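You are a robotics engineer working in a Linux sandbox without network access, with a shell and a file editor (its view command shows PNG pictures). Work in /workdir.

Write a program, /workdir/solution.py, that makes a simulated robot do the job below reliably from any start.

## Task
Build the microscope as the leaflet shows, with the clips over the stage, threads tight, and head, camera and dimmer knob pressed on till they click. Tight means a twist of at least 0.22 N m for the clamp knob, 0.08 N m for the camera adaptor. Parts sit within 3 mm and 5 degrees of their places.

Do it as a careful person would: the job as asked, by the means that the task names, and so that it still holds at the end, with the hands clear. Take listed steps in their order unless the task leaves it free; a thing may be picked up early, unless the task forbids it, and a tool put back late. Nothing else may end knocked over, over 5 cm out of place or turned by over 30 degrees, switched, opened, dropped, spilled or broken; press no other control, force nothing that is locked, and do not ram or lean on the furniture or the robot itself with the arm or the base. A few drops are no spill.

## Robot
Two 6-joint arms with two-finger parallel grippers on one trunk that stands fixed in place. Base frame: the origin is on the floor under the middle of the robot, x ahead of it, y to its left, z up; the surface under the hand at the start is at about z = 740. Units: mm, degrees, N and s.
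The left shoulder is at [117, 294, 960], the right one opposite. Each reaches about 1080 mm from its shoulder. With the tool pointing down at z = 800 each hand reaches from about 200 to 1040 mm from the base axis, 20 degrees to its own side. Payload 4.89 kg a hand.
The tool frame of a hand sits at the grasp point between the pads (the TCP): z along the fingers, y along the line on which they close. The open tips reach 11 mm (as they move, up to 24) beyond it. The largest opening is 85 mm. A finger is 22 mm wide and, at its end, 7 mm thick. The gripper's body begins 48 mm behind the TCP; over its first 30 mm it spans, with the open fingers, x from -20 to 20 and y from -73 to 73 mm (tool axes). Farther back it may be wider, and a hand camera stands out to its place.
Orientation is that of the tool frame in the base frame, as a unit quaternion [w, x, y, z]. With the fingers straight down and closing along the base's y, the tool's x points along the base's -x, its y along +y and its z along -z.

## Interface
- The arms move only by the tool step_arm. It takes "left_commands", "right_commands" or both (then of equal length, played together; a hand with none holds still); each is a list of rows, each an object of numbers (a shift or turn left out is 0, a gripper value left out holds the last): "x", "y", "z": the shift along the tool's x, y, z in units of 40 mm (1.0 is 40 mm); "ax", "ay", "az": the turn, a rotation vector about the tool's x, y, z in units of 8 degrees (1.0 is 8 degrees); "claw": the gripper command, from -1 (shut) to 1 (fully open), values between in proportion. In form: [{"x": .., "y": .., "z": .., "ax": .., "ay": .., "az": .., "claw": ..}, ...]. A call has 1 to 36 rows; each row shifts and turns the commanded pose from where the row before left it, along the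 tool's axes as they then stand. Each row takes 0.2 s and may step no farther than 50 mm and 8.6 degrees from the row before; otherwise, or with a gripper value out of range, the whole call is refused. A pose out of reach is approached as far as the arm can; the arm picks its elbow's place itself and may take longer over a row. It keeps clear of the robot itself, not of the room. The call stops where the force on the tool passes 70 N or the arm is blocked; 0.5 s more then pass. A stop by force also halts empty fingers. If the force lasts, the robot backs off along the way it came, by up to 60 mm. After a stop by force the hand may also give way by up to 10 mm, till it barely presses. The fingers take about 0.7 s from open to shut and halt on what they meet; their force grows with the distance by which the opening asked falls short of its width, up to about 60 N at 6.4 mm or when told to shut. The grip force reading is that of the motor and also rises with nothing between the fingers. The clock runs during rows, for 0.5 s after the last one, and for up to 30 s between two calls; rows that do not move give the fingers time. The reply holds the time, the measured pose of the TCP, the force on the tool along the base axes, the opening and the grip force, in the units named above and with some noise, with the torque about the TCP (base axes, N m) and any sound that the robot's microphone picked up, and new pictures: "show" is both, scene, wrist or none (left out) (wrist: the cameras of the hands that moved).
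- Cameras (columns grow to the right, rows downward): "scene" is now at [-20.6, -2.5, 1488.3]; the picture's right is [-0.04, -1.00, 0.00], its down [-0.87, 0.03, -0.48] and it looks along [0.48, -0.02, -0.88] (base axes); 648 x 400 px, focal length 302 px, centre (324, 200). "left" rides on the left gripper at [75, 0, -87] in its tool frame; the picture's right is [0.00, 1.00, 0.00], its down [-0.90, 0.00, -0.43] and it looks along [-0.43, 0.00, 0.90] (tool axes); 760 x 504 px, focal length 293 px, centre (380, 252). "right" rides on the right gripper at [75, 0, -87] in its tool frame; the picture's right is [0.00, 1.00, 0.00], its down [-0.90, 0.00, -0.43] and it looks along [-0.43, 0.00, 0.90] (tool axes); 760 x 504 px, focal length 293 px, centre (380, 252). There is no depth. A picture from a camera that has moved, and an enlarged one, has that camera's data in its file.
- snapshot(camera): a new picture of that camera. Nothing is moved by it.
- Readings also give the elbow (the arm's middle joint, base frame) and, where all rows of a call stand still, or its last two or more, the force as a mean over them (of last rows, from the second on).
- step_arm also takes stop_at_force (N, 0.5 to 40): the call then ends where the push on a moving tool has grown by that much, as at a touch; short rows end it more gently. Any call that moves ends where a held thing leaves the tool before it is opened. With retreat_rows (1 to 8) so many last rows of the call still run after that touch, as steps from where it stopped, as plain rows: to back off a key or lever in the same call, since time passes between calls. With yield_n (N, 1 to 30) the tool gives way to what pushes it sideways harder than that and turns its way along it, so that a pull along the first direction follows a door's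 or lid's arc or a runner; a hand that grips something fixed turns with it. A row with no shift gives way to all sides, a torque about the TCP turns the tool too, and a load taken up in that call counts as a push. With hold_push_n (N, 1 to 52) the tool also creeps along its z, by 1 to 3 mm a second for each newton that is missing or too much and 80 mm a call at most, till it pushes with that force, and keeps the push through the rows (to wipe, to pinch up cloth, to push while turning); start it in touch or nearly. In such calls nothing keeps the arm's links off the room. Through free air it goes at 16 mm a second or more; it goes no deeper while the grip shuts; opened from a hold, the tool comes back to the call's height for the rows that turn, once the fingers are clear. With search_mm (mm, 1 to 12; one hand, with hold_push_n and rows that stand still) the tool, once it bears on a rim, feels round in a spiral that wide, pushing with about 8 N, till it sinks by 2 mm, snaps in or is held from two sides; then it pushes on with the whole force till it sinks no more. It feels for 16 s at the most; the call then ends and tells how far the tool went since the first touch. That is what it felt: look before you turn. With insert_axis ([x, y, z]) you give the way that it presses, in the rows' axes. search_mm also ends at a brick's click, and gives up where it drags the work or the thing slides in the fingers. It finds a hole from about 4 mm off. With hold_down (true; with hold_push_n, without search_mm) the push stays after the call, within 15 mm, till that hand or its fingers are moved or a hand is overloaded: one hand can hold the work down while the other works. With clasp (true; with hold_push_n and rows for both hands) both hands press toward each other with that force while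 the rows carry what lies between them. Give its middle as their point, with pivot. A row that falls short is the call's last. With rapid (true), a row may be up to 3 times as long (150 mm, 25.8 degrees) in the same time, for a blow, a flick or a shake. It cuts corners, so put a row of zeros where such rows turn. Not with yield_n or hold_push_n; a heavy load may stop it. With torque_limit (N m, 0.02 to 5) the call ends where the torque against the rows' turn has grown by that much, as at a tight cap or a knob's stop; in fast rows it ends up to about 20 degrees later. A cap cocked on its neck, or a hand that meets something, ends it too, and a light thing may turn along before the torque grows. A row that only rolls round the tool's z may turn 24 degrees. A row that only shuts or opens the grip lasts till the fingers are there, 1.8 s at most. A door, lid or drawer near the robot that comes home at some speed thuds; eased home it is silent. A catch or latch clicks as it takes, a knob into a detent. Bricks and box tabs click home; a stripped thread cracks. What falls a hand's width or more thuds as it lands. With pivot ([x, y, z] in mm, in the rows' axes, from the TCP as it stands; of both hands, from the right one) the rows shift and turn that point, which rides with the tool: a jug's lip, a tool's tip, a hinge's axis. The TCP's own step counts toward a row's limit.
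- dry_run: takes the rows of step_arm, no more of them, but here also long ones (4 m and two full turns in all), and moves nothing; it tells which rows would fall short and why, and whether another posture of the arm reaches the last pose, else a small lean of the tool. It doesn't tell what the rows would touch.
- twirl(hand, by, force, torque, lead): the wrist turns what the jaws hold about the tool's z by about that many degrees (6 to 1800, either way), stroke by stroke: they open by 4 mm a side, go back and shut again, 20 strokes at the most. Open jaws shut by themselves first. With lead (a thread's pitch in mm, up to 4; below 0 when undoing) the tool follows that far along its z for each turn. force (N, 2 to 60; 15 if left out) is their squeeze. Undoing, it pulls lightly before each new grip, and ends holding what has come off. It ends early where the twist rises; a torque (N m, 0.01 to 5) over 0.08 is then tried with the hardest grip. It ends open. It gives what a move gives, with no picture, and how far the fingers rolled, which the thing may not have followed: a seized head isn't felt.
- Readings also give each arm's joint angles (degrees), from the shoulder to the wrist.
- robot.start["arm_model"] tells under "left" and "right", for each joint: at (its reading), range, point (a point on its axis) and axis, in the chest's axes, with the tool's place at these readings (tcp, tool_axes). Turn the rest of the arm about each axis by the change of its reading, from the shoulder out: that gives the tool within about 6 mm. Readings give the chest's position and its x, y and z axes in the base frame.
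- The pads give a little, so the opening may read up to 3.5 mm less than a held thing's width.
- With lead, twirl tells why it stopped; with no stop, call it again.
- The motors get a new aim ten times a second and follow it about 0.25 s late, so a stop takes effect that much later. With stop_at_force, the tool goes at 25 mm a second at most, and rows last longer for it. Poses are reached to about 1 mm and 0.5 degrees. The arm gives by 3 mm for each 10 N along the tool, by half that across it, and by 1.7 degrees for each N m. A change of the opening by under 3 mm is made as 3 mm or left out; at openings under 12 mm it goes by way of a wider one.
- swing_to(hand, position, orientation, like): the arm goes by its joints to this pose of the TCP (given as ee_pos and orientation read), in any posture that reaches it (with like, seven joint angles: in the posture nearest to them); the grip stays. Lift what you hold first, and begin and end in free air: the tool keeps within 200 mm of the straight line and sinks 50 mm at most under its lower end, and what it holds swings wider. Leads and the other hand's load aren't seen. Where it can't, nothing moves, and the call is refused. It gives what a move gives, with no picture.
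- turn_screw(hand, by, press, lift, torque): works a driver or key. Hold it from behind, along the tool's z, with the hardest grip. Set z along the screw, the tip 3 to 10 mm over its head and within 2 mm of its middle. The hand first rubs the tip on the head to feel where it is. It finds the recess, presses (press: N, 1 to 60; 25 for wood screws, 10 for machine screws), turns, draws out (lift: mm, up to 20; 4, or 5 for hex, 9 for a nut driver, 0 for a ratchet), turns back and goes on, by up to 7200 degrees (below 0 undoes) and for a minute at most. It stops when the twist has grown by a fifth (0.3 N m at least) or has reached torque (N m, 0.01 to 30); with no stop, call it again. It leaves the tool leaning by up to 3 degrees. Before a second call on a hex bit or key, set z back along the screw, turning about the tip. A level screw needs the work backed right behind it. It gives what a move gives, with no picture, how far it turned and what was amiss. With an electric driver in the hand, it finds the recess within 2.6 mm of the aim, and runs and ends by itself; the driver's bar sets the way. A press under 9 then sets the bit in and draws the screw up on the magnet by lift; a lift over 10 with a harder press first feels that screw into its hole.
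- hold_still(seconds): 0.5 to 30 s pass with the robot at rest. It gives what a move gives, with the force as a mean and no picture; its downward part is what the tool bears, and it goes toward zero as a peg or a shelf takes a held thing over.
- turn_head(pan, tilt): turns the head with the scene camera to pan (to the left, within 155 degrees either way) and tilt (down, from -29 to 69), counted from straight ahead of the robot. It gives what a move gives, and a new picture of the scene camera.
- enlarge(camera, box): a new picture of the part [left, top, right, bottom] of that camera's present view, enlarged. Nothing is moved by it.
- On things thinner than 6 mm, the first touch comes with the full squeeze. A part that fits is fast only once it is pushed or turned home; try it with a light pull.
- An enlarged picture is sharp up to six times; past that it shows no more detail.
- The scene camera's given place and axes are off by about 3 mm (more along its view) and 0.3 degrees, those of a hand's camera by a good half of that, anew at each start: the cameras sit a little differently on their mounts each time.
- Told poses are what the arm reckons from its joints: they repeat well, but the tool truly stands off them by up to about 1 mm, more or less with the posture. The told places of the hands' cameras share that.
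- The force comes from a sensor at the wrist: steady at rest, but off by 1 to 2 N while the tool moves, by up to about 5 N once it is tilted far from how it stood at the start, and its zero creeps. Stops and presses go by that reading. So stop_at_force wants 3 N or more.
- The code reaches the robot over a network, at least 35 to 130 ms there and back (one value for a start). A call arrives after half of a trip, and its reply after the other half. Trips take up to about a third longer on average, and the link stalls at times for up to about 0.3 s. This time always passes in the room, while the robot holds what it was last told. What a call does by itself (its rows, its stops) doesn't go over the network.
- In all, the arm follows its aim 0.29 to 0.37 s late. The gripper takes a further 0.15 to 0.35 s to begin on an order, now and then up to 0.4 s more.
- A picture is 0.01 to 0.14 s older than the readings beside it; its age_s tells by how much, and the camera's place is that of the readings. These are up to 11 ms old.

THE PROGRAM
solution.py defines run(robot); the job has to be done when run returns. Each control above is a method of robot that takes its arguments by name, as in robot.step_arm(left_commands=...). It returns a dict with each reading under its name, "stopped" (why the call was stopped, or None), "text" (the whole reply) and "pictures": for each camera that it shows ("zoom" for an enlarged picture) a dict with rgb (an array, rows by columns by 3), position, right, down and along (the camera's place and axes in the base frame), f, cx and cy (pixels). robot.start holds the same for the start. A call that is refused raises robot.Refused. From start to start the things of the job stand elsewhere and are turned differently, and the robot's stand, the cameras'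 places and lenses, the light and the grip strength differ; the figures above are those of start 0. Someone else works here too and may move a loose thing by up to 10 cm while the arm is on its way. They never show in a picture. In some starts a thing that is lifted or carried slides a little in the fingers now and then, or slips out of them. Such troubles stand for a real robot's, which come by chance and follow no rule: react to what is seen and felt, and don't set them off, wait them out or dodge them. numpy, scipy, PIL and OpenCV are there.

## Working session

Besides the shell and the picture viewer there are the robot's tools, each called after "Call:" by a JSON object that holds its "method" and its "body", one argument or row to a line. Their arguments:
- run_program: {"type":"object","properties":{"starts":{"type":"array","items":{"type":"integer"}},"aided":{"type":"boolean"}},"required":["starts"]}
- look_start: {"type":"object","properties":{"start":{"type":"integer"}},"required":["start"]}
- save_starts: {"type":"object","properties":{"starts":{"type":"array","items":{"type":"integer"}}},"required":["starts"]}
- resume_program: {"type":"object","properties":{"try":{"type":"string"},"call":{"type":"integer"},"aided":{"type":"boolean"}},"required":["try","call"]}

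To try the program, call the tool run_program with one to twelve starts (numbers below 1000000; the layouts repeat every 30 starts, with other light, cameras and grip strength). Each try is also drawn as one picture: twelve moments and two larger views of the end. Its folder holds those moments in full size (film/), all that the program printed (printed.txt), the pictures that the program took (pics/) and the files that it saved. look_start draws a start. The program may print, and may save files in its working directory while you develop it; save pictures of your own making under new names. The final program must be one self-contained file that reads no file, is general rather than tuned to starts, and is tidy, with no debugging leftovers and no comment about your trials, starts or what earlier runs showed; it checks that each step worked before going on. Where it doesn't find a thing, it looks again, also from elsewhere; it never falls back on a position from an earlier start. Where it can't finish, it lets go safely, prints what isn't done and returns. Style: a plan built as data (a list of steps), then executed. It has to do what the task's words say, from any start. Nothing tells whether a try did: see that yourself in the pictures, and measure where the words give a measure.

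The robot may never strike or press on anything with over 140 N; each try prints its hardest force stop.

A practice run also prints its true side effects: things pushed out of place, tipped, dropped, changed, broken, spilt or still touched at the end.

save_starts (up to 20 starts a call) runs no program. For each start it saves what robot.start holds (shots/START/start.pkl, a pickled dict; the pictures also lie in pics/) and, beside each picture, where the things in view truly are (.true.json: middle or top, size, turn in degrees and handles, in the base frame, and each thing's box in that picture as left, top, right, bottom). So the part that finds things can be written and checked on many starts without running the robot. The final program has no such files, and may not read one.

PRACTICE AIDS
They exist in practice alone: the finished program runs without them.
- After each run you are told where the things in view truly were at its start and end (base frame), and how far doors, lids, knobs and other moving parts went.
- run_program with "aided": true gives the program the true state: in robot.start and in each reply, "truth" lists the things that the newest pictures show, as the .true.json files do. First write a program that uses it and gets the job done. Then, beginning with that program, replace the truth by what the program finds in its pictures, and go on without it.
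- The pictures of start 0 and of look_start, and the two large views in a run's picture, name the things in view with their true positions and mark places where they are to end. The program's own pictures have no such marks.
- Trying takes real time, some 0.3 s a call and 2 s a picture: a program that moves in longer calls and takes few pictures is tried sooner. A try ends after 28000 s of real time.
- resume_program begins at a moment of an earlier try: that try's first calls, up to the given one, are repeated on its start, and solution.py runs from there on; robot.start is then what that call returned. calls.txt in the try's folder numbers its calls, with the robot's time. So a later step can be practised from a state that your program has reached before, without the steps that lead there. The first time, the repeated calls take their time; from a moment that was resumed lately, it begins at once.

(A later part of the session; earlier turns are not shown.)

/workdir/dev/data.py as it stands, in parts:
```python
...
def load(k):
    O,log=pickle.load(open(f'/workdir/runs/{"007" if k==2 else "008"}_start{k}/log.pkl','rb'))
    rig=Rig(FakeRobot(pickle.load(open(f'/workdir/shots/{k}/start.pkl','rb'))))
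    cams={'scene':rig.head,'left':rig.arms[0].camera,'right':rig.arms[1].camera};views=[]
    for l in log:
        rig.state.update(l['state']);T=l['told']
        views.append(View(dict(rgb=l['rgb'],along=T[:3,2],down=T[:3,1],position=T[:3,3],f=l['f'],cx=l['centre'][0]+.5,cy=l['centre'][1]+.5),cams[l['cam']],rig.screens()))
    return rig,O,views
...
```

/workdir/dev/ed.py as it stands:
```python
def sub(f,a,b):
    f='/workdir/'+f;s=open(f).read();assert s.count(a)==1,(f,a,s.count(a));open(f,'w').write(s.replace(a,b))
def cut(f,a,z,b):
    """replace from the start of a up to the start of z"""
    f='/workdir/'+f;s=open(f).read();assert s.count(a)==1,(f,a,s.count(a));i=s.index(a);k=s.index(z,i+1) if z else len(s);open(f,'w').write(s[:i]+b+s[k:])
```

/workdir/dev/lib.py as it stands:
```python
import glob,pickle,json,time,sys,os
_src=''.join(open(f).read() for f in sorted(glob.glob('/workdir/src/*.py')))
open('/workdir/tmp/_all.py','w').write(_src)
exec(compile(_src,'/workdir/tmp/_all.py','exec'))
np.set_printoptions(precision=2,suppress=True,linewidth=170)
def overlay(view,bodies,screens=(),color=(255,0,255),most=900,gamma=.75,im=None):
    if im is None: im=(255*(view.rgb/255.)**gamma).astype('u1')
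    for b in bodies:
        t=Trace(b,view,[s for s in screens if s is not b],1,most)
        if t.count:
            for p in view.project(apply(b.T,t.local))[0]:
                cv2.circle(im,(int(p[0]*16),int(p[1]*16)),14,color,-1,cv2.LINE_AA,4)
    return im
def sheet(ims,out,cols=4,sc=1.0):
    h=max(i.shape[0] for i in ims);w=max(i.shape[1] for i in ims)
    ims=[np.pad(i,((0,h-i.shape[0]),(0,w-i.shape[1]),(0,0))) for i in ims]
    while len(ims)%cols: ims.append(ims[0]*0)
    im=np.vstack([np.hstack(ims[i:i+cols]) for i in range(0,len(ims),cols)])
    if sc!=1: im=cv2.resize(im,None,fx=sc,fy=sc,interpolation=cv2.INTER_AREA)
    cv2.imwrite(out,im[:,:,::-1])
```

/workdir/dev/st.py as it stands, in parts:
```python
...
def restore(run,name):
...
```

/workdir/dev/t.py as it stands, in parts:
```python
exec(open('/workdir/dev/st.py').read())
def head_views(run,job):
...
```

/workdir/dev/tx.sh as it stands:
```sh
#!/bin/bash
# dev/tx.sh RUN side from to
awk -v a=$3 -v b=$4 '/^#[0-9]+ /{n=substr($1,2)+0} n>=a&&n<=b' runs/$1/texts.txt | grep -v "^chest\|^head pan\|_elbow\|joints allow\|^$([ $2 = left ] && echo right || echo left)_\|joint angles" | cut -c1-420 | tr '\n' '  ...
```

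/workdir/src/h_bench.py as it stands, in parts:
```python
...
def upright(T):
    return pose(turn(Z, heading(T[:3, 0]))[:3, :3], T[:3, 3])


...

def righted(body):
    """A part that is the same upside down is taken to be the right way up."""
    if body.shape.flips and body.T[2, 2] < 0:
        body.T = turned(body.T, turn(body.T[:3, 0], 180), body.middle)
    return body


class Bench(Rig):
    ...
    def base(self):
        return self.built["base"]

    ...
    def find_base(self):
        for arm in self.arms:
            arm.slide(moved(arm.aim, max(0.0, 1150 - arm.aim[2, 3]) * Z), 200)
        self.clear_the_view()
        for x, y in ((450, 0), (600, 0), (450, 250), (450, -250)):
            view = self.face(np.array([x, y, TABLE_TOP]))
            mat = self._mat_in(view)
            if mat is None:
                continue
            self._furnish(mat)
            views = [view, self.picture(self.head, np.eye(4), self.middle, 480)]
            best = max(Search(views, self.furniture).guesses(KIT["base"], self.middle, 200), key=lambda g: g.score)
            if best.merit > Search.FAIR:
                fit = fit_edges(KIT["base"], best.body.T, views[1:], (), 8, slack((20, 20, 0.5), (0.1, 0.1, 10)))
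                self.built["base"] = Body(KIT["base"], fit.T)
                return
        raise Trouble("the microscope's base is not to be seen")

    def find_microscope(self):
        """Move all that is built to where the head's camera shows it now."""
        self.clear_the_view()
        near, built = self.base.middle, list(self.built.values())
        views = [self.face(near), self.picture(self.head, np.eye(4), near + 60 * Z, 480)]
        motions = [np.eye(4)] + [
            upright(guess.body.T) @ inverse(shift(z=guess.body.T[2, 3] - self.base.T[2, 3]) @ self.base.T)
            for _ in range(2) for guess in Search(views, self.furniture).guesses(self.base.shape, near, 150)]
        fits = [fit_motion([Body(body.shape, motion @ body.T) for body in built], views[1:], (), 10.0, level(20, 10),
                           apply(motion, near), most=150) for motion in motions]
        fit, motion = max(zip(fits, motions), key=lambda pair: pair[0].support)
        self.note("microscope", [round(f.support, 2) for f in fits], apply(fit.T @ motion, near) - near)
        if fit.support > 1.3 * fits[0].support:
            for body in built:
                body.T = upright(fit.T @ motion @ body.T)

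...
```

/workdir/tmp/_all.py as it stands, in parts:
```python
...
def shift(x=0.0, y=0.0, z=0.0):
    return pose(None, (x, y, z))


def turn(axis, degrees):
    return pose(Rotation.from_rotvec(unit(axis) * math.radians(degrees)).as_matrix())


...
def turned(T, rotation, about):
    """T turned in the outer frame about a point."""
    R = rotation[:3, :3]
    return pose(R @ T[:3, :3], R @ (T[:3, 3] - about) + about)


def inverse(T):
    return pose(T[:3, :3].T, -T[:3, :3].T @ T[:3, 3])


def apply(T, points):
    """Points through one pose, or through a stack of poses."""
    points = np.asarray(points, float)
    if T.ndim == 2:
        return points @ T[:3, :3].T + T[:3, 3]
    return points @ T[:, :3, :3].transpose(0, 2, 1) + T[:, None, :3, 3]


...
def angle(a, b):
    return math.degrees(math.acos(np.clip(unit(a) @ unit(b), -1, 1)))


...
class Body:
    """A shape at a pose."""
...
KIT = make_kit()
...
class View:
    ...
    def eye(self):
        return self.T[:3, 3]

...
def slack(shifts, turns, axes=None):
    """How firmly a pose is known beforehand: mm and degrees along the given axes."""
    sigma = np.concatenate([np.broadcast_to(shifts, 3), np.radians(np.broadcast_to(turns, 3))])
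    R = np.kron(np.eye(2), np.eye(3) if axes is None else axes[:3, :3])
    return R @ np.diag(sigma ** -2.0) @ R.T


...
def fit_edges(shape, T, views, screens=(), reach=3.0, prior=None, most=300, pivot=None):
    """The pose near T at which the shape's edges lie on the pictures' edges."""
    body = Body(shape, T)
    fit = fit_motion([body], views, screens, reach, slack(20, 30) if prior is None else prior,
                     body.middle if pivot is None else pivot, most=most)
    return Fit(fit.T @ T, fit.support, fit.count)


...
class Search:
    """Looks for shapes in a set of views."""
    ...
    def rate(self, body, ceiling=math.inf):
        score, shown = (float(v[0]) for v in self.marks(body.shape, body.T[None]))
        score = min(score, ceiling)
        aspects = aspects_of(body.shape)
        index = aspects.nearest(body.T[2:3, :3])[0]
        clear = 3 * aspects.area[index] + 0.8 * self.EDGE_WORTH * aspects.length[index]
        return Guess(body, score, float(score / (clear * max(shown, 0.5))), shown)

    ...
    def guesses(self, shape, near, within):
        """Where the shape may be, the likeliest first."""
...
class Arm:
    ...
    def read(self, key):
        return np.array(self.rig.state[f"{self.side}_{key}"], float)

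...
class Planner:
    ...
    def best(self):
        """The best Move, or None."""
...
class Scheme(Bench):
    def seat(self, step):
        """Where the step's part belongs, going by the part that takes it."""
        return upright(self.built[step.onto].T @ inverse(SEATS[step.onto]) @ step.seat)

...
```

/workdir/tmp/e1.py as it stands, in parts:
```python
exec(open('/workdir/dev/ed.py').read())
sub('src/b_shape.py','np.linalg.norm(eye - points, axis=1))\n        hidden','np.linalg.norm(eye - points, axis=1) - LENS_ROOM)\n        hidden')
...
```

```bash
cd /workdir && cat > /tmp/e.py <<'E'
exec(open('/workdir/dev/ed.py').read())
f='src/h_bench.py'
sub(f,'''            best = max(Search(views, self.furniture).guesses(KIT["base"], self.middle, 200), key=lambda g: g.score)
            if best.merit > Search.FAIR:
                fit = fit_edges(KIT["base"], best.body.T, views[1:], (), 8, slack((20, 20, 0.5), (0.1, 0.1, 10)))
                self.built["base"] = Body(KIT["base"], fit.T)
                return
''','''            search, shape = Search(views, self.furniture), KIT["base"]
            fits = [fit_edges(shape, T, views[1:], (), 8, slack((20, 20, 0.5), (0.1, 0.1, 10)))
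                    for guess in search.guesses(shape, self.middle, 200)[:3] if guess.merit > Search.FAIR
                    for T in either_way(guess.body)]
            if fits:
                fit = max(fits, key=lambda fit: fit.support * search.rate(Body(shape, fit.T)).score)
                self.built["base"] = Body(shape, fit.T)
                return
''')
sub(f,'''        motions = [np.eye(4)] + [
            upright(guess.body.T) @ inverse(shift(z=guess.body.T[2, 3] - self.base.T[2, 3]) @ self.base.T)
            for _ in range(2) for guess in Search(views, self.furniture).guesses(self.base.shape, near, 150)]
''','''        search = Search(views, self.furniture)
        motions = [np.eye(4)] + [
            upright(T) @ inverse(shift(z=T[2, 3] - self.base.T[2, 3]) @ self.base.T) for _ in range(2)
            for guess in search.guesses(self.base.shape, near, 150)[:3] for T in either_way(guess.body)]
''')
sub(f,'''def righted(body):''','''def either_way(body):
    """Its pose, and the pose half a turn round that has the same outline from above."""
    return body.T, turned(body.T, turn(Z, 180), body.middle)


def righted(body):''')
E
python /tmp/e.py; grep -n "force on the tool pass\|70 N\|hardest\|N)" runs/015_start6/texts.txt | head; cat runs/015_start6/printed.txt; ls runs/015_start6 | grep -v '^[nst][0-9]'; grep -n "stopped" runs/015_start6/texts.txt | grep -v "changed by as much" | cut -c1-300
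```

```text
9908:stops so far: 1, the hardest at 80 N
9909:stopped in row 11 (right hand): the force on the tool passed its limit at 80 N (the readings are from after the stop); the commanded pose is now the measured one
9932:stops so far: 1, the hardest at 80 N
9957:stops so far: 1, the hardest at 80 N
9980:stops so far: 1, the hardest at 80 N
10003:stops so far: 1, the hardest at 80 N
10026:stops so far: 1, the hardest at 80 N
10049:stops so far: 1, the hardest at 80 N
10072:stops so far: 1, the hardest at 80 N
10095:stops so far: 1, the hardest at 80 N
The microscope is built.
calls.txt
film
film.png
log.txt
pics
printed.txt
solution.py
start.pkl
texts.txt
5334:stopped: the twist at the wrist rose to the torque asked for
6951:stopped: the twist at the wrist rose to the torque asked for
9386:stopped in row 10 (left hand): the held thing left the tool; the commanded pose is now the measured one
9612:stopped in row 3 (right hand): the held thing left the tool; the commanded pose is now the measured one
9749:stopped in row 3 (right hand): it sank and bears again, or is held from two sides; the commanded pose is now the measured one
9909:stopped in row 11 (right hand): the force on the tool passed its limit at 80 N (the readings are from after the stop); the commanded pose is now the measured one
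10306:stopped in row 10 (left hand): the held thing left the tool; the commanded pose is now the measured one
```

```bash
cd /workdir && awk '/^== 18/,0' runs/015_start6/log.txt | cut -c1-250
```

```text
== 18 left eye cup call 622 t 1538 real 2994
 1553s inspect True [ 359.9 -215.7  755.1] 25.80 ERR [-0.5  1.3  0.3] tilt 26 26 [84]
 1553s move left w 35 open 49.00 cost 7.28 slants [11. 15.] tip [1.1 7.4 7.8] cam 172 to [528. -41. 972.] 0
 1571s hover 0.57 [-0.25 -1.64 -0.07] 0.17 ERR [-0.7 -0.4  0.2] tilt 26 26 [85]
 1577s grip 30.80 35 3.1 [-1.4 -0.1 -0.5]
   # 638 step_arm | stopped in row 10 (left hand): the held thing left the tool; the commanded pose is now the measured one
 1581s TROUBLE the eye cup slipped out of the left hand
   # 639 step_arm | heard: thud
 1600s inspect True [ 446.9 -144.   758.9] 0.30 ERR [-0.1  2.  -0.1] tilt 0 0 [86]
 1600s move right w 35 open 49.00 cost 6.38 slants [15. 15.] tip [1.4 0.6 6.6] cam 174 to [528. -41. 972.] 0
 1604s hover 0.46 [ 0.  -0.1 -0.4] 0.15 ERR [-0.1  2.  -0.5] tilt 0 0 [87]
   # 651 step_arm | stopped in row 3 (right hand): the held thing left the tool; the commanded pose is now the measured one
 1609s grip 30.80 35 3.1 [-0.9 -0.5  0.7]
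 1620s track 0.42 461 [0.35 1.87 0.  ] 0.04
 1620s track 0.42 288 [ 0.89 -0.34 -0.  ] -0.08
 1620s line up 0.35 716 [-2.32 -1.52 -0.49]
 1620s load [0.19, 0.2, 0.19, 0.19, 0.14, 0.11, 0.2, 0.19, 0.06, 0.06, 0.07, 0.07] 419 [0.15 0.24 0.01] [-0.05 -0.31  0.59] ERR [-0.5  0.5 -1. ] tilt 1 0 PRIOR [-0.6  0.3 -1. ] [88]
 1626s touch 7.92 10 [-0.8  0.   0.4]
   # 660 step_arm 10 3 | the right tool went since the first touch: [-0.6, -0.1, -10.5] / stopped in row 3 (right hand): it sank and bears again, or is held from two sides; the commanded pose is now the measured one
 1630s searched -5.25 [-0.4 -0.7  2.1]
 1631s down -5.34 [-1.3 -0.8  7.2]
 1634s track 0.43 503 [-0.92  0.35  0.  ] 0.09
 1634s track 0.31 294 [ 0.51  0.05 -0.  ] 0.26
 1634s line up 0.41 451 [-1.61 -1.42  0.56]
 1634s check [0.25, 0.25, 0.1, 0.11] 553 [0.24 0.26 1.87] [-1.09  0.36 -0.03] ERR [ 0.2  1.3 -0.6] tilt 1 7 [89]
   # 670 step_arm 5 | stopped in row 11 (right hand): the force on the tool passed its limit at 80 N (the readings are from after the stop); the commanded pose is now the measured one
 1644s pressed 3.53  [-1.3  0.1  0.5]
 1647s track 0.46 466 [-0.96 -0.23  0.  ] -0.20
 1647s track 0.36 332 [ 0.04  0.38 -0.  ] 0.08
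 1647s line up 0.41 488 [-0.51 -1.2   1.02]
 1647s check [0.51, 0.51, 0.2, 0.12] 548 [0.34 0.14 1.2 ] [-0.05  0.31 -0.  ] ERR [-0.6  1.2 -0.3] tilt 0 0 [90]
== 19 right eye cup call 675 t 1647 real 3156
 1665s inspect True [ 363.8 -379.3  754.8] 24.90 ERR [-0.6  1.2 -0.1] tilt 25 25 [91]
 1665s move left w 35 open 49.00 cost 7.41 slants [10. 15.] tip [ 7.2 -2.2  7.8] cam 14 to [ 528. -107.  972.] 0
 1683s hover 0.52 [-1.19 -1.38  0.17] 0.16 ERR [-1.8 -0.2  0.1] tilt 25 25 [92]
 1688s grip 30.80 35 3.2 [-0.5 -0.5 -0.3]
   # 693 step_arm | heard: thud / stopped in row 10 (left hand): the held thing left the tool; the commanded pose is now the measured one
 1693s TROUBLE the eye cup slipped out of the left hand
 1714s inspect False [ 525.2 -310.6  760. ] 18.20 ERR [50.8 43.  -6.9] tilt 18 0 [93]
 1723s inspect False [ 525.2 -310.6  760. ] 18.20 ERR [50.8 43.  -6.9] tilt 18 0 [94]
 1746s inspect True [ 474.2 -352.   766.9] 1.00 ERR [ 0.2  1.9 -0. ] tilt 1 0 [95]
 1746s move right w 35 open 49.00 cost 4.52 slants [1. 0.] tip [0.  0.  6.1] cam -101 to [ 528. -107.  972.] 0
 1752s hover 0.49 [ 0.07 -0.21 -0.34] 0.58 ERR [ 0.2  1.8 -0.4] tilt 0 0 [96]
 1757s grip 30.80 35 2.1 [-0.5  0.4  0.5]
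 1766s track 0.40 512 [ 0.76 -1.2   0.  ] -0.18
 1766s track 0.40 259 [-0.03  1.07  0.  ] 0.62
 1766s line up 0.31 654 [-0.64 -2.45 -0.24]
 1766s load [0.28, 0.34, 0.16, 0.14, 0.15, 0.35, 0.34, 0.23, 0.1, 0.09, 0.07, 0.08] 411 [-2.07 -0.19  0.29] [-0.33  0.22 -0.02] ERR [-1.8  1.7 -0.7] tilt 1 0 PRIOR [ 0.2  1.9 -1. ] [97]
 1772s touch 7.24 10 [-0.3  0.   0.4]
 1775s down 0.34 [-0.6  0.1  2. ]
 1778s track 0.41 552 [ 0.2 -1.7  0. ] -0.61
 1778s track 0.34 277 [ 0.05  0.74 -0.  ] 0.68
 1778s line up 0.33 486 [-0.85 -1.92  0.24]
 1778s check [0.58, 0.58, 0.27, 0.14] 518 [0.32 0.67 1.16] [ 0.    0.15 -0.03] ERR [-0.9  1.2 -0.3] tilt 0 0 [98]
 1787s pressed 1.33  [-0.6  0.   1.5]
 1791s track 0.38 567 [ 0.51 -0.69  0.  ] -0.78
 1791s track 0.37 292 [ 0.05  0.37 -0.  ] 0.77
 1791s line up 0.33 485 [-0.91 -2.19  0.24]
 1791s check [0.56, 0.56, 0.26, 0.15] 519 [0.41 0.56 1.19] [-0.1  -0.18 -0.05] ERR [-0.7  1.4 -0.3] tilt 0 1 [99]
end real 3341 cpu 234 516 MB
```

```bash
cd /workdir && grep -n "eye cup" tmp/src_012/i_grasp.py tmp/src_013/i_grasp.py; for r in runs/011_start* runs/013_start* runs/015_start[1245]; do echo "== $r"; awk '/^== 18/,0' $r/log.txt | grep -v "track\|line up\|hover\|load" | cut -c1-150 | sed -E 's/\[[0-9]+\]$//; s/  +/ /g'; done
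```

```text
tmp/src_012/i_grasp.py:42:    "eye cup": [Hold(35, 8.1, 17.4, squeeze=4.0)],
tmp/src_013/i_grasp.py:46:    "eye cup": [Hold(35, 8.1, 17.4, squeeze=6.0)],
== runs/011_start0
== runs/011_start13
== runs/011_start19
== runs/011_start3
== runs/013_start0
== 18 left eye cup call 675 t 1681 real 2572
 1696s inspect True [ 433.5 -230.6 759. ] 0.40 ERR [-0.5 0.4 -0. ] tilt 0 0 
 1696s move right w 35 open 49.00 cost 4.90 slants [0. 0.] tip [0. 0. 6.1] cam 160 to [379. 59. 971.] 0
 1706s grip 30.30 35 5.3 [-0.3 -1.5 1.6]
 1724s touch 8.09 10 [-1. -1.6 0.1]
 # 697 step_arm 10 3 | the right tool went since the first touch: [-1.2, 2.1, -0.4]
 1742s searched -0.40 [-1.1 -2.7 8.7]
 1744s down 0.00 [ 0.1 -2.9 2.3]
 1747s check [0.54, 0.54, 0.28, 0.11] 510 [ 0.12 -0.08 1.07] [ 0.9 0.25 -0.06] ERR [ 0.2 0.4 -0.7] tilt 1 2 
== 19 right eye cup call 703 t 1747 real 2684
 1763s inspect True [ 534.6 -271.6 759. ] 0.40 ERR [-0.4 0.4 0. ] tilt 0 0 
 1763s move right w 35 open 49.00 cost 4.76 slants [0. 0.] tip [0. 0. 6.1] cam -117 to [378. -7. 971.] 0
 # 714 step_arm | stopped in row 3 (right hand): the held thing left the tool; the commanded pose is now the measured one
 1776s grip 30.00 35 4.4 [-0.3 -1. 0.5]
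 1792s touch 7.39 10 [-0.8 -0.9 -0.2]
 1794s down 3.19 [ 0.6 -0.8 -0.3]
 # 726 step_arm 10 3 | the right tool went since the first touch: [2.4, -0.8, 0.2]
 1812s searched -1.81 [-4.4 -0.3 7.1]
 1813s down -2.20 [-6.3 -1.3 18.4]
 1818s check [0.56, 0.55, 0.32, 0.13] 488 [1.33 0.01 0.8 ] [ 0.22 0.02 -0.01] ERR [-0.9 1.3 -1. ] tilt 0 0 
end real 2830
== runs/013_start13
== 18 left eye cup call 659 t 1480 real 2336
 1494s inspect True [ 576. -233.3 759. ] 0.30 ERR [-1. -1.3 0. ] tilt 0 0 
 1494s move right w 35 open 49.00 cost 4.91 slants [0. 0.] tip [0. 0. 6.1] cam -67 to [478. 57. 971.] 0
 # 669 step_arm | stopped in row 3 (right hand): the held thing left the tool; the commanded pose is now the measured one
 # 670 step_arm | stopped in row 3 (right hand): the held thing left the tool; the commanded pose is now the measured one
 1506s grip 38.80 35 0.1 [ 0. -0.1 -0.3]
 1508s TROUBLE the fingers did not close on the eye cup as expected
 1514s inspect True [ 573.8 -234.3 758.9] 0.50 ERR [-1.2 -1.3 -0.1] tilt 0 0 
 1514s move right w 35 open 49.00 cost 4.91 slants [0. 0.] tip [0. 0. 6.1] cam 174 to [478. 57. 971.] 0
 1522s grip 30.00 35 3.8 [ 0. -0.8 0.3]
 1540s touch 7.22 10 [ 0.2 -0.4 -0.6]
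 1542s down -0.68 [ 0. -0.2 0.5]
 1545s check [0.6, 0.6, 0.34, 0.09] 490 [ 0.2 -0.42 1.17] [-0.28 -0.92 0.05] ERR [-0.5 -1.2 -0.5] tilt 1 1 
== 19 right eye cup call 696 t 1545 real 2417
 1561s inspect True [ 359.1 -231.4 759.3] 0.40 ERR [-0.9 -1.4 0.3] tilt 0 0 
 1561s move right w 35 open 49.00 cost 6.23 slants [15. 15.] tip [1. 2.8 6.6] cam -139 to [478. -11. 971.] 0
 1571s grip 29.60 35 3.0 [ 0.4 -0.1 0.2]
 1587s touch 7.97 10 [-0.2 -0.5 -0.6]
 # 717 step_arm 10 3 | the right tool went since the first touch: [0.3, 0.2, -6.2] / stopped in row 3 (right hand): it sank and bears again, or is h
 1590s searched 0.18 [ 0. -0.6 -0.2]
 1592s down 0.18 [ 0.1 -0.8 -0.5]
 1595s check [0.64, 0.64, 0.25, 0.24] 430 [1.08 0.34 0.83] [0.09 0.03 0.02] ERR [-1.2 -1.3 -0.9] tilt 0 0 
end real 2494
== runs/013_start19
== 18 left eye cup call 619 t 1410 real 2205
 1426s inspect True [475.5 -90.8 758.7] 0.90 ERR [-0.5 2.2 -0.3] tilt 1 0 
 1426s move right w 35 open 49.00 cost 5.07 slants [1. 0.] tip [0. 0. 6.1] cam -76 to [428. 61. 971.] 0
 # 630 step_arm | stopped in row 3 (right hand): the held thing left the tool; the commanded pose is now the measured one
 # 631 step_arm | stopped in row 3 (right hand): the held thing left the tool; the commanded pose is now the measured one
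 1437s grip 39.20 35 0.1 [ 0.5 -0.4 0.8]
 1438s TROUBLE the fingers did not close on the eye cup as expected
 1448s inspect True [475.1 -90.8 759.3] 0.40 ERR [-0.9 2.2 0.3] tilt 0 0 
 1448s move right w 35 open 49.00 cost 5.30 slants [0. 0.] tip [0. 0. 6.1] cam -46 to [428. 61. 971.] 0
 # 642 step_arm | stopped in row 3 (right hand): the held thing left the tool; the commanded pose is now the measured one
 1462s grip 29.20 35 4.6 [ 0.3 -1. 0.9]
 1476s touch 8.66 10 [ 0.4 -0.7 0.9]
 # 653 step_arm 10 3 | the right tool went since the first touch: [-0.3, 1.3, -7.5] / stopped in row 3 (right hand): it sank and bears again, or is 
 1481s searched -1.75 [ 0.5 -1.6 2.8]
 1482s down -2.55 [-1. -1.2 13.9]
 1486s check [0.59, 0.59, 0.3, 0.12] 501 [0.67 0.61 1.4 ] [-0.79 0.8 0.07] ERR [-0.5 2. -0.4] tilt 1 1 
== 19 right eye cup call 659 t 1486 real 2308
 1500s inspect True [ 262.4 -214.3 756.2] 31.30 ERR [-0.9 1.7 0.3] tilt 31 31 
 1500s move left w 35 open 49.00 cost 7.88 slants [16. 15.] tip [0. 0. 5.4] cam 15 to [427. -7. 971.] 0
 # 675 step_arm | stopped in row 3 (left hand): the held thing left the tool; the commanded pose is now the measured one
 1526s grip 29.50 35 5.4 [-0.5 0.5 0.3]
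 1542s touch 8.89 10 [0.8 0.7 0.1]
 # 686 step_arm 10 3 | the left tool went since the first touch: [-0.3, -0.6, -12.3] / stopped in row 3 (left hand): it sank and bears again, or is 
 1546s searched -5.41 [0.1 0.7 1.6]
 1547s down -5.51 [-0.6 0.9 7.5]
 1550s check [0.42, 0.43, 0.39, 0.09] 498 [-0.45 0.12 1.85] [-1.58 -0.13 -0.02] ERR [-1.5 1.2 -0.9] tilt 2 4 
end real 2392
== runs/013_start3
== 18 left eye cup call 629 t 1478 real 2478
 1495s inspect True [ 487.8 -214.4 758.7] 0.10 ERR [ 1.8 1.6 -0.3] tilt 0 0 
 1495s move right w 35 open 49.00 cost 4.73 slants [0. 0.] tip [0. 0. 6.1] cam -65 to [529. -39. 971.] 0
 1506s grip 30.80 35 4.6 [-1. -0.4 2.1]
 1520s touch 9.26 10 [-0.9 0.1 -0.2]
 # 649 step_arm 10 3 | the right tool went since the first touch: [-0.1, 0.0, -6.2] / stopped in row 3 (right hand): it sank and bears again, or is 
 1523s searched 0.36 [-0.6 -0.2 1.3]
 1524s down 0.26 [-0.4 0.2 1.2]
 1527s check [0.55, 0.56, 0.54, 0.12] 271 [0.81 0.34 0.9 ] [-0.68 0.67 -0. ] ERR [ 0.9 2. -0.7] tilt 1 2 
== 19 right eye cup call 655 t 1527 real 2529
 1540s inspect True [ 363.3 -353.3 755. ] 28.70 ERR [ 1. 1.7 -0.9] tilt 29 29 
 1540s move left w 35 open 49.00 cost 7.62 slants [15. 15.] tip [ 2.7 -1.4 6.6] cam -161 to [ 531. -107. 971.] 0
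 1564s grip 30.80 35 4.3 [0.5 0.8 1.5]
 1583s touch 8.88 10 [ 1. -0.5 0.8]
 # 678 step_arm 10 3 | the left tool went since the first touch: [0.1, 0.1, -6.6] / stopped in row 3 (left hand): it sank and bears again, or is hel
 1586s searched 0.27 [ 1.2 -0.3 1.7]
 1588s down 0.17 [ 0.9 -0.5 3. ]
 1591s check [0.57, 0.57, 0.27, 0.19] 452 [0.31 0.25 1.16] [-0.32 -0.12 0.07] ERR [-0. 0.8 -0.4] tilt 0 0 
end real 2602
== runs/015_start1
== 18 left eye cup call 642 t 1644 real 3471
 1661s inspect True [311.4 5.8 755.8] 27.40 ERR [ 0.1 -1.2 0.9] tilt 27 27 
 1661s move left w 35 open 49.00 cost 6.10 slants [12. 15.] tip [-8.1 -3.8 7.8] cam 175 to [479. 108. 972.] 0
 1673s grip 29.60 35 2.8 [-2. -0.9 1.8]
 1692s touch 7.62 10 [-1.6 0.1 1.6]
 1694s down 0.03 [-1.2 -0.7 2.8]
 1698s check [0.55, 0.55, 0.21, 0.22] 471 [0.61 0.67 0.89] [-0.25 -0.07 0.11] ERR [ 1. -0.9 -0.5] tilt 0 0 
 1708s pressed 1.60 [-2.4 -0.3 2.3]
 1712s check [0.55, 0.55, 0.29, 0.14] 486 [0.61 0.14 0.79] [-0.06 -0.1 0.09] ERR [ 1.5 -1. -0.6] tilt 0 0 
== 19 right eye cup call 678 t 1712 real 3588
 1727s inspect True [ 362.2 -132.4 759. ] 1.40 ERR [ 0.2 -1.5 0. ] tilt 1 0 
 1727s move right w 35 open 49.00 cost 4.95 slants [1. 0.] tip [0. 0. 6.1] cam -134 to [479. 41. 972.] 0
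 # 690 step_arm | stopped in row 3 (right hand): the held thing left the tool; the commanded pose is now the measured one
 1738s grip 30.90 35 1.4 [0.3 0. 0.7]
 1756s touch 7.30 10 [ 0. -0.7 0. ]
 1759s down -0.20 [ 0.6 -0.3 1.2]
 1762s check [0.55, 0.55, 0.28, 0.12] 476 [ 0.49 -0.23 0.94] [-0.03 -0.08 0.07] ERR [ 0.3 -1.6 -0.4] tilt 0 0 
 1772s pressed 1.66 [ 0. -0.2 -0.1]
 1775s check [0.56, 0.56, 0.28, 0.16] 478 [0.74 0.88 0.91] [-1.08 0.05 0.07] ERR [ 0.3 -1.3 -0.4] tilt 1 1 
end real 3717 cpu 229 519 MB
== runs/015_start2
== 18 left eye cup call 633 t 1530 real 3146
 1544s inspect True [ 478. -378.4 759.5] 0.50 ERR [1. 0.6 0.5] tilt 0 0 
 1544s move right w 35 open 49.00 cost 4.66 slants [0. 0.] tip [0. 0. 6.1] cam 165 to [430. -40. 971.] 0
 1554s grip 30.80 35 2.9 [-1.2 0. 0. ]
 1573s touch 6.68 10 [-0.8 -0.2 0.4]
 1575s down -0.82 [-0.9 0.6 1.5]
 1578s check [0.56, 0.56, 0.29, 0.15] 515 [ 0.64 -0.53 0.94] [ 0.1 -0.13 -0.08] ERR [ 1. 0.1 -0.9] tilt 0 0 
 1588s pressed 4.98 [-1.2 -0.3 1.1]
 1591s check [0.37, 0.38, 0.31, 0.14] 519 [ 0.47 -0.45 1.12] [ 1.06 -1.05 -0.04] ERR [ 1.3 0.4 -1.7] tilt 1 5 
== 19 right eye cup call 667 t 1591 real 3249
 1608s inspect True [ 288.1 -387.2 759.2] 0.60 ERR [1.1 0.7 0.2] tilt 1 0 
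 1608s move left w 35 open 49.00 cost 6.42 slants [1. 0.] tip [0. 0. 6.1] cam 67 to [ 429. -108. 971.] 0
 1635s grip 31.20 35 3.7 [1.4 0.6 1.3]
 1653s touch 5.86 10 [1.6 0.7 0.4]
 1655s down -0.64 [1.2 0.6 1.6]
 1658s check [0.59, 0.59, 0.3, 0.2] 517 [-0.06 -0.17 1.35] [-0.15 0.1 -0. ] ERR [ 0.2 0.6 -0.5] tilt 0 0 
 1667s pressed 1.76 [1.5 0.9 0.6]
 1671s check [0.63, 0.63, 0.32, 0.14] 514 [ 0.62 -0.45 1.3 ] [-0.2 0.16 -0.05] ERR [ 0.1 0.6 -0.5] tilt 0 0 
end real 3378 cpu 231 518 MB
== runs/015_start4
== 18 left eye cup call 634 t 1538 real 3130
 1553s inspect True [ 584.5 -139.6 758.8] 0.30 ERR [ 1.6 0.4 -0.2] tilt 0 0 
 1553s move right w 35 open 49.00 cost 4.90 slants [0. 0.] tip [0. 0. 6.1] cam -30 to [530. 60. 971.] 0
 # 644 step_arm | stopped in row 3 (right hand): the held thing left the tool; the commanded pose is now the measured one
 1566s grip 31.30 35 2.4 [-1. 0.8 0.7]
 1581s touch 7.18 10 [-1.2 0.6 1.4]
 1584s down 0.18 [-1.4 0.3 2.8]
 1586s check [0.64, 0.64, 0.33, 0.15] 516 [0.77 0.12 1.18] [-0.02 0.16 -0.02] ERR [ 1.5 0.3 -0.6] tilt 0 0 
 1596s pressed 1.25 [-1.4 0.4 1.8]
 1599s check [0.61, 0.61, 0.35, 0.14] 516 [0.14 0.43 1.56] [ 0.03 0.09 -0.06] ERR [ 1.8 0.3 -0.2] tilt 0 0 
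== 19 right eye cup call 668 t 1599 real 3238
 1612s inspect True [ 376.5 -223.6 758.9] 0.60 ERR [ 1.6 0.4 -0.1] tilt 1 0 
 1612s move left w 35 open 49.00 cost 5.81 slants [1. 0.] tip [0. 0. 6.1] cam -167 to [530. -8. 971.] 0
 1632s grip 31.30 35 3.1 [0.2 0.6 1.5]
 1653s touch 7.27 10 [-0.4 0.5 0.5]
 1655s down -0.03 [-0.2 0.5 2.1]
 1658s check [0.64, 0.64, 0.35, 0.13] 517 [0.01 0.2 1.22] [-1.02 -0.47 -0.03] ERR [ 1.3 1. -0.5] tilt 1 1 
 1667s pressed 1.59 [-0.1 -0.1 1.3]
 1671s check [0.64, 0.63, 0.35, 0.14] 513 [1.13 0.03 1.06] [-0.34 -1.23 -0.06] ERR [ 0.8 0.7 -0.7] tilt 1 2 
end real 3359 cpu 227 517 MB
== runs/015_start5
== 18 left eye cup call 657 t 1576 real 3228
 1596s inspect True [ 312.3 -167. 756. ] 31.10 ERR [-1. -0.9 0.1] tilt 31 32 
 1596s move left w 35 open 49.00 cost 10.05 slants [19. 15.] tip [ 0.2 -1.5 6.6] cam -9 to [478. 8. 971.] 0
 1618s grip 30.70 35 2.9 [ 0.3 -0.4 -0.2]
 1639s touch 6.52 10 [-0.1 -1.1 -0.2]
 1640s down 5.32 [-0.6 -1. -0.3]
 # 683 step_arm 10 3 | the left tool went since the first touch: [-0.3, 0.1, -5.3] / stopped in row 3 (left hand): it sank and bears again, or is he
 1643s searched -0.21 [-0.1 -1.1 1. ]
 1645s down -0.41 [-0.4 -1. 0.7]
 1648s check [0.57, 0.57, 0.12, 0.11] 524 [-0.35 -0.2 1.45] [-0.12 0.04 0.11] ERR [ 0.1 -0.4 -0.1] tilt 0 0 
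 1658s pressed 1.11 [0. 0.2 1.8]
 1662s check [0.59, 0.59, 0.35, 0.18] 521 [ 0.13 -0.37 1.43] [-0.02 0.13 0.04] ERR [ 0.2 -1.3 -0.1] tilt 0 0 
== 19 right eye cup call 698 t 1662 real 3393
 1679s inspect True [ 318. -348.1 753.9] 20.80 ERR [-1.5 -1.5 -0. ] tilt 21 21 
 1679s move left w 35 open 49.00 cost 6.97 slants [ 6. 15.] tip [-0.1 1.5 5.4] cam 48 to [479. -60. 971.] 0
 1703s grip 30.70 35 2.7 [ 0.3 -0.4 0.9]
 1723s touch 6.87 10 [ 0.2 -0.8 -0.4]
 1726s down -0.13 [-0.9 -0.6 0.9]
 1729s check [0.53, 0.53, 0.14, 0.1] 526 [ 0.98 -0.23 1.46] [0.02 0.16 0.08] ERR [-0.6 -1.3 -0.1] tilt 0 0 
 1739s pressed 1.24 [ 0.5 -0.2 0.6]
 1742s check [0.47, 0.47, 0.31, 0.15] 525 [ 0.28 -0.36 1.66] [ 0.11 -0.14 -0. ] ERR [-0.4 -0.5 0.1] tilt 0 0 
end real 3549 cpu 255 524 MB
```

```bash
cd /workdir && dev/tx.sh 015_start6 right 667 671; grep -n '"eye cup"\|"eyepiece"' -A4 src/c_kit.py | head -20
```

```text
#667 step_arm {} t: 1637.9 ee_pos: [529.3, -39.0, 1052.8] orientation: [0.008, 0.05, 0.999, -0.001] force: [-1.0, 0.1, 0.0] moment: [-0.01, -0.11, 0.01] opening: 41.2 gripper_force: 0.0
#668 step_arm {} t: 1639.8 ee_pos: [529.2, -38.9, 1053.0] orientation: [0.007, 0.05, 0.999, -0.001] force: [-0.9, 0.1, -0.1] mean force: [-0.96, 0.05, -0.17] moment: [-0.01, -0.09, 0.01] opening: 24.4 gripper_force: 0.0
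#669 step_arm {} t: 1641.3 ee_pos: [528.3, -39.7, 1028.1] orientation: [-0.002, 0.05, 0.999, -0.001] force: [-0.7, 0.0, 0.9] moment: [0.0, -0.06, 0.02] opening: 24.4 gripper_force: 0.1
#670 step_arm {'stop_at_force': 5} t: 1643.9 ee_pos: [529.0, -39.7, 1017.2] orientation: [-0.001, 0.05, 0.999, -0.003] force: [-1.3, 0.1, 0.5] moment: [0.0, -0.16, 0.01] opening: 24.4 gripper_force: 0.1 stops so far: 1, the hardest at 80 N stopped in row 11 (right hand): the force on the tool passed its limit at 80 N (the readings are from after the stop); the commanded pose is now the measured one
#671 step_arm {} t: 1645.2 ee_pos: [528.8, -39.0, 1040.4] orientation: [0.002, 0.054, 0.999, -0.002] force: [-0.9, 0.0, -0.1] moment: [0.0, -0.08, 0.01] opening: 24.4 gripper_force: 0.1 stops so far: 1, the hardest at 80 N 
79:        Shape("eyepiece", [lathe(
80-            (0, 0, STEEL), (8, 0), (9, 1), (9, 15, BLACK), (12, 15), (13, 16), (13, 19, WHITE),
81-            (13, 21, BLACK), (13, 36.1), (12, 37.1), (9, 37.1, GLASS), (0, 37.1))], 0),
82:        Shape("eye cup", [lathe(
83-            (13.35, 0, GREY), (16.4, 0), (16.4, 8), (17.5, 8.1), (17.5, 17.4), (16.9, 18), (12.5, 18), (10.5, 16),
84-            (10.5, 10), (13.35, 10))], 0),
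85-        rack("clip rack", (26, 90), 16, 3.35, 15),
86-        rack("tube rack", (35, 101), 6, 11.5, 4),
```

```bash
cd /workdir && cat > dev/t2.py <<'E'
exec(open('/workdir/dev/st.py').read())
import re
for run in sorted(glob.glob('runs/01[35]_start*')):
    run=os.path.basename(run);txt=open(f'runs/{run}/log.txt').read()
    if '== 18' not in txt: continue
    for l in txt[txt.index('== 18'):].split('\n'):
        if ' check ' not in l: continue
        n=int(re.search(r'\[(\d+)\]$',l).group(1));job=restore(run,f'n{n:03d}');b=job.noted[0];step=job.todo[0];seat=job.seat(step)
        out=[]
        for tl in (0.7,2,5):
            fits=[fit_edges(b.shape,shift(z=1.2)@seat@turn(a,d),job.views,job.noted[1:],3.0,slack((.7,.7,1.5),(tl,tl,1.5)),pivot=seat[:3,3]) for a,d in [(X,0)]+[(a,d) for a in (X,Y) for d in (-4,4)]*(tl>1)]
            f=max(fits,key=lambda f:f.support)
            out.append((round(f.support,2),round(f.T[2,3]-seat[2,3],1).item(),round(angle(f.T[:3,2],Z),1)))
        print(run,n,len(job.views),l[l.index('tilt'):],out)
E
OMP_NUM_THREADS=1 python dev/t2.py
```

```text
013_start0 92 2 tilt 1 2 [92] [(0.54, 1.1, 0.9), (0.55, 1.1, 1.4), (0.55, 1.1, 1.4)]
013_start0 96 2 tilt 0 0 [96] [(0.56, 0.8, 0.2), (0.57, 0.8, 0.3), (0.56, 0.8, 0.3)]
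013_start13 93 2 tilt 1 1 [93] [(0.61, 1.2, 1.0), (0.62, 1.2, 1.2), (0.62, 1.2, 1.3)]
013_start13 97 2 tilt 0 0 [97] [(0.65, 0.8, 0.1), (0.65, 0.8, 0.1), (0.65, 0.8, 0.1)]
013_start19 89 2 tilt 1 1 [89] [(0.59, 1.4, 1.1), (0.61, 1.4, 1.5), (0.6, 1.4, 1.6)]
013_start19 93 2 tilt 2 4 [93] [(0.43, 1.9, 1.9), (0.59, 1.9, 4.2), (0.59, 1.9, 4.2)]
013_start3 89 2 tilt 1 2 [89] [(0.58, 1.4, 1.5), (0.59, 1.4, 2.2), (0.6, 1.4, 2.3)]
013_start3 93 2 tilt 0 0 [93] [(0.58, 1.2, 0.3), (0.58, 1.2, 0.5), (0.59, 1.2, 0.5)]
015_start1 89 2 tilt 0 0 [89] [(0.55, 0.9, 0.2), (0.55, 0.9, 0.4), (0.55, 0.9, 0.3)]
015_start1 90 2 tilt 0 0 [90] [(0.56, 0.8, 0.1), (0.56, 0.8, 0.2), (0.56, 0.8, 0.2)]
015_start1 94 2 tilt 0 0 [94] [(0.54, 0.9, 0.1), (0.54, 0.9, 0.2), (0.55, 0.9, 0.1)]
015_start1 95 2 tilt 1 1 [95] [(0.56, 0.9, 1.0), (0.57, 0.9, 1.5), (0.57, 0.9, 1.4)]
015_start2 88 2 tilt 0 0 [88] [(0.56, 0.9, 0.2), (0.56, 0.9, 0.2), (0.56, 0.9, 0.3)]
015_start2 89 2 tilt 1 5 [89] [(0.38, 1.1, 1.5), (0.55, 1.6, 4.8), (0.55, 1.6, 4.8)]
015_start2 93 2 tilt 0 0 [93] [(0.59, 1.4, 0.2), (0.59, 1.4, 0.2), (0.59, 1.4, 0.2)]
015_start2 94 2 tilt 0 0 [94] [(0.63, 1.3, 0.2), (0.63, 1.3, 0.3), (0.63, 1.3, 0.3)]
015_start4 90 2 tilt 0 0 [90] [(0.65, 1.2, 0.1), (0.64, 1.2, 0.1), (0.64, 1.2, 0.2)]
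015_start4 91 2 tilt 0 0 [91] [(0.61, 1.6, 0.1), (0.61, 1.6, 0.1), (0.61, 1.6, 0.2)]
015_start4 95 2 tilt 1 1 [95] [(0.64, 1.2, 1.1), (0.65, 1.2, 1.4), (0.65, 1.2, 1.5)]
015_start4 96 2 tilt 1 2 [96] [(0.64, 1.1, 1.3), (0.66, 1.1, 1.8), (0.66, 1.1, 1.7)]
015_start5 92 2 tilt 0 0 [92] [(0.57, 1.5, 0.1), (0.58, 1.4, 0.3), (0.58, 1.5, 0.2)]
015_start5 93 2 tilt 0 0 [93] [(0.58, 1.4, 0.1), (0.59, 1.4, 0.3), (0.59, 1.4, 0.2)]
015_start5 97 2 tilt 0 0 [97] [(0.53, 1.5, 0.1), (0.54, 1.5, 0.2), (0.53, 1.5, 0.1)]
015_start5 98 2 tilt 0 0 [98] [(0.47, 1.7, 0.2), (0.47, 1.7, 0.4), (0.47, 1.7, 0.3)]
015_start6 89 2 tilt 1 7 [89] [(0.25, 1.9, 1.2), (0.44, 2.0, 6.2), (0.44, 2.0, 6.5)]
015_start6 90 2 tilt 0 0 [90] [(0.51, 1.2, 0.3), (0.51, 1.2, 0.4), (0.51, 1.2, 0.4)]
015_start6 98 2 tilt 0 0 [98] [(0.58, 1.2, 0.1), (0.58, 1.2, 0.3), (0.58, 1.2, 0.2)]
015_start6 99 2 tilt 0 1 [99] [(0.56, 1.2, 0.2), (0.57, 1.2, 0.4), (0.57, 1.2, 0.4)]
```

```bash
cd /workdir && cat > dev/t2.py <<'E'
import pickle
for run,ns in (('015_start2',(88,89,92,93,94)),('015_start6',(89,90,97,99))):
    for n in ns:
        P=pickle.load(open(f'runs/{run}/n{n:03d}.pkl','rb'))
        print(run,n,P['words'][0],[(t['centre'],t.get('tilt'),t.get('size')) for t in P['truth'] if t['name']=='eye cup'],[(t['centre'],t.get('tilt')) for t in P['truth'] if t['name']=='eyepiece'])
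E
python dev/t2.py; grep -n "pressed 4.98" -B3 runs/015_start2/log.txt | cut -c1-200; dev/tx.sh 015_start2 right 658 663; cat > dev/t2.py <<'E'
exec(open('/workdir/dev/st.py').read())
import re
for run in sorted(glob.glob('runs/015_start[1246]')):
    run=os.path.basename(run);txt=open(f'runs/{run}/log.txt').read()
    print(run,end=' ')
    for l in txt[:txt.index('== 18')].split('\n'):
        if ' check ' not in l: continue
        n=int(re.search(r'\[(\d+)\]$',l).group(1));job=restore(run,f'n{n:03d}');b=job.noted[0];step=job.todo[0];seat=job.seat(step)
        pv=apply(b.T,(step.axis,0,0));kw=dict(pivot=pv)
        f0=fit_edges(b.shape,b.T,job.views,job.noted[1:],3.0,slack((.5,.5,1.5),(.7,.7,1.5)),**kw)
        fits=[fit_edges(b.shape,turned(b.T,turn(a,d),pv),job.views,job.noted[1:],3.0,slack((.7,.7,1.5),(2,2,1.5)),**kw) for a,d in [(a,d) for a in (X,Y) for d in (-4,4)]]
        f=max(fits,key=lambda f:f.support)
        m=re.search(r'tilt \d+ (\d+)',l)
        print(f'{step.name[-9:]}:{f0.support:.2f}/{f.support:.2f}/{angle(f.T[:3,2],Z):.1f}/{m and m.group(1)}',end=' ')
    print()
E
OMP_NUM_THREADS=1 python dev/t2.py
```

```text
015_start2 88 check [([287.0, -388.0, 759.0], 0, [35.0, 35.0, 18.0]), ([430.0, -41.0, 982.0], 0, [35.0, 35.0, 18.0])] [([430.0, -41.0, 963.0], 0), ([429.0, -108.0, 963.0], 0)]
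015_start2 89 check [([287.0, -388.0, 759.0], 0, [35.0, 35.0, 18.0]), ([429.0, -41.0, 983.0], 5, [35.0, 35.0, 18.0])] [([430.0, -40.0, 963.0], 0), ([429.0, -109.0, 963.0], 0)]
015_start2 92 load [([429.0, -108.0, 1012.0], 0, [35.0, 35.0, 18.0]), ([429.0, -41.0, 983.0], 5, [35.0, 35.0, 18.0])] [([430.0, -40.0, 963.0], 0), ([429.0, -109.0, 963.0], 0)]
015_start2 93 check [([428.0, -108.0, 982.0], 0, [35.0, 35.0, 18.0]), ([429.0, -41.0, 983.0], 5, [35.0, 35.0, 18.0])] [([430.0, -40.0, 963.0], 0), ([428.0, -108.0, 963.0], 0)]
015_start2 94 check [([429.0, -109.0, 982.0], 0, [35.0, 35.0, 18.0]), ([430.0, -40.0, 982.0], 0, [35.0, 35.0, 18.0])] [([430.0, -40.0, 963.0], 0), ([429.0, -109.0, 963.0], 0)]
015_start6 89 check [([529.0, -40.0, 983.0], 7, [35.0, 35.0, 18.0]), ([364.0, -381.0, 755.0], 25, [35.0, 35.0, 18.0])] [([529.0, -109.0, 963.0], 0), ([529.0, -41.0, 963.0], 0)]
015_start6 90 check [([529.0, -40.0, 982.0], 0, [35.0, 35.0, 18.0]), ([364.0, -381.0, 755.0], 25, [35.0, 35.0, 18.0])] [([529.0, -108.0, 963.0], 0), ([529.0, -40.0, 963.0], 0)]
015_start6 97 load [([529.0, -40.0, 982.0], 1, [35.0, 35.0, 18.0]), ([528.0, -110.0, 1015.0], 0, [35.0, 35.0, 18.0])] [([529.0, -108.0, 963.0], 0), ([529.0, -40.0, 963.0], 0)]
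015_start6 99 check [([529.0, -40.0, 982.0], 0, [35.0, 35.0, 18.0]), ([530.0, -108.0, 982.0], 1, [35.0, 35.0, 18.0])] [([530.0, -108.0, 963.0], 0), ([529.0, -40.0, 963.0], 0)]
335- 1578s track 0.29 261 [ 0.8   0.17 -0.  ] 0.09
336- 1578s line up 0.42 459 [-2.04  0.79  0.91]
337- 1578s check [0.56, 0.56, 0.29, 0.15] 515 [ 0.64 -0.53  0.94] [ 0.1  -0.13 -0.08] ERR [ 1.   0.1 -0.9] tilt 0 0 [88]
338: 1588s pressed 4.98  [-1.2 -0.3  1.1]
#659 step_arm {} t: 1581.3 ee_pos: [430.7, -41.0, 1052.4] orientation: [-0.002, 0.129, 0.992, -0.001] force: [-1.6, 0.2, 0.0] moment: [-0.04, -0.25, -0.02] opening: 41.0 gripper_force: 0.0
#660 step_arm {} t: 1583.2 ee_pos: [430.8, -41.0, 1052.4] orientation: [-0.002, 0.129, 0.992, -0.001] force: [-1.1, 0.0, -0.4] mean force: [-1.19, -0.07, -0.36] moment: [-0.02, -0.19, -0.03] opening: 23.8 gripper_force: 0.1
#661 step_arm {} t: 1584.7 ee_pos: [430.5, -40.1, 1027.0] orientation: [0.002, 0.125, 0.992, 0.002] force: [-1.1, -0.3, 0.5] moment: [0.02, -0.17, 0.01] opening: 23.8 gripper_force: 0.0
#662 step_arm {'stop_at_force': 5} t: 1587.5 ee_pos: [430.9, -39.2, 1018.3] orientation: [0.005, 0.125, 0.992, 0.004] force: [-1.2, -0.3, 1.1] moment: [0.05, -0.21, 0.0] opening: 24.2 gripper_force: 0.5 stopped in row 11 (right hand): the force on the tool changed by as much as was asked; the commanded pose now lies on the row's line, as far along as the tool got
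#663 step_arm {} t: 1588.7 ee_pos: [430.1, -41.3, 1041.9] orientation: [0.0, 0.125, 0.992, -0.001] force: [-1.4, 0.2, 0.1] moment: [-0.05, -0.22, -0.01] opening: 24.2 gripper_force: 0.1 
015_start1 mmer knob:0.49/0.49/0.7/0 mmer knob:0.46/0.46/0.7/0 age plate:0.54/0.53/0.3/0 tage clip:0.37/0.37/0.7/0 tage clip:0.42/0.43/0.6/0 tage clip:0.39/0.41/1.2/0 ng spacer:0.45/0.46/1.7/0 ing light:0.39/0.39/1.3/1 rt spacer:0.45/0.48/4.3/1 focus arm:0.41/0.42/0.9/1 mn washer:0.34/0.34/1.0/1 lamp knob:0.31/0.31/0.3/None zoom body:0.36/0.36/0.3/0 head:0.33/0.34/0.5/None head:0.37/0.38/0.4/None a adaptor:0.39/0.39/0.4/None camera:0.49/0.49/0.5/None camera:0.49/0.49/0.4/None  eye tube:0.49/0.50/0.3/0  eye tube:0.49/0.50/0.4/0  eyepiece:0.56/0.57/0.2/0  eyepiece:0.51/0.51/0.3/0 
015_start2 mmer knob:0.53/0.53/0.5/0 age plate:0.46/0.46/0.5/0 tage clip:0.42/0.42/0.2/0 tage clip:0.38/0.39/0.6/0 tage clip:0.33/0.33/0.8/0 tage clip:0.27/0.28/1.1/0 ng spacer:0.48/0.50/1.6/0 ing light:0.50/0.51/1.2/1 rt spacer:0.39/0.39/0.7/1 focus arm:0.41/0.42/0.9/1 mn washer:0.45/0.45/1.0/1 lamp knob:0.36/0.37/0.7/None zoom body:0.38/0.39/0.6/0 head:0.37/0.37/0.3/None head:0.40/0.41/0.2/None a adaptor:0.41/0.42/0.5/None camera:0.58/0.59/0.2/None camera:0.55/0.56/0.2/None  eye tube:0.46/0.46/0.4/0  eye tube:0.56/0.55/0.5/0  eyepiece:0.55/0.55/0.3/0  eyepiece:0.65/0.66/0.3/0 
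015_start4 mmer knob:0.63/0.62/0.4/0 age plate:0.61/0.62/0.1/0 tage clip:0.41/0.41/0.2/0 tage clip:0.35/0.36/2.0/0 tage clip:0.39/0.41/1.4/0 ng spacer:0.53/0.56/2.3/0 ing light:0.48/0.49/1.2/1 rt spacer:0.58/0.58/3.3/1 focus arm:0.50/0.51/0.9/1 mn washer:0.49/0.50/0.4/1 lamp knob:0.39/0.39/0.2/None zoom body:0.47/0.47/0.1/0 head:0.44/0.43/0.1/None head:0.41/0.40/0.2/None a adaptor:0.56/0.56/0.6/None camera:0.60/0.60/0.0/None camera:0.68/0.69/0.0/None  eye tube:0.56/0.57/0.2/0  eye tube:0.60/0.61/0.4/0  eyepiece:0.64/0.64/0.1/0  eyepiece:0.64/0.64/0.0/0 
015_start6 mmer knob:0.58/0.57/0.7/0 age plate:0.49/0.49/0.6/0 tage clip:0.33/0.35/1.5/0 tage clip:0.43/0.43/1.3/0 tage clip:0.35/0.36/1.3/0 ng spacer:0.52/0.51/0.5/0 ing light:0.48/0.49/1.0/1 rt spacer:0.37/0.40/5.6/1 focus arm:0.41/0.42/0.9/1 mn washer:0.43/0.42/1.3/1 lamp knob:0.36/0.36/0.9/None zoom body:0.40/0.40/0.2/0 head:0.34/0.36/0.4/None head:0.35/0.35/0.5/None a adaptor:0.37/0.36/0.2/None camera:0.57/0.57/0.3/None camera:0.55/0.55/0.3/None  eye tube:0.47/0.47/0.3/0  eye tube:0.56/0.56/0.6/0  eyepiece:0.53/0.53/0.7/0  eyepiece:0.55/0.55/0.2/0 
```

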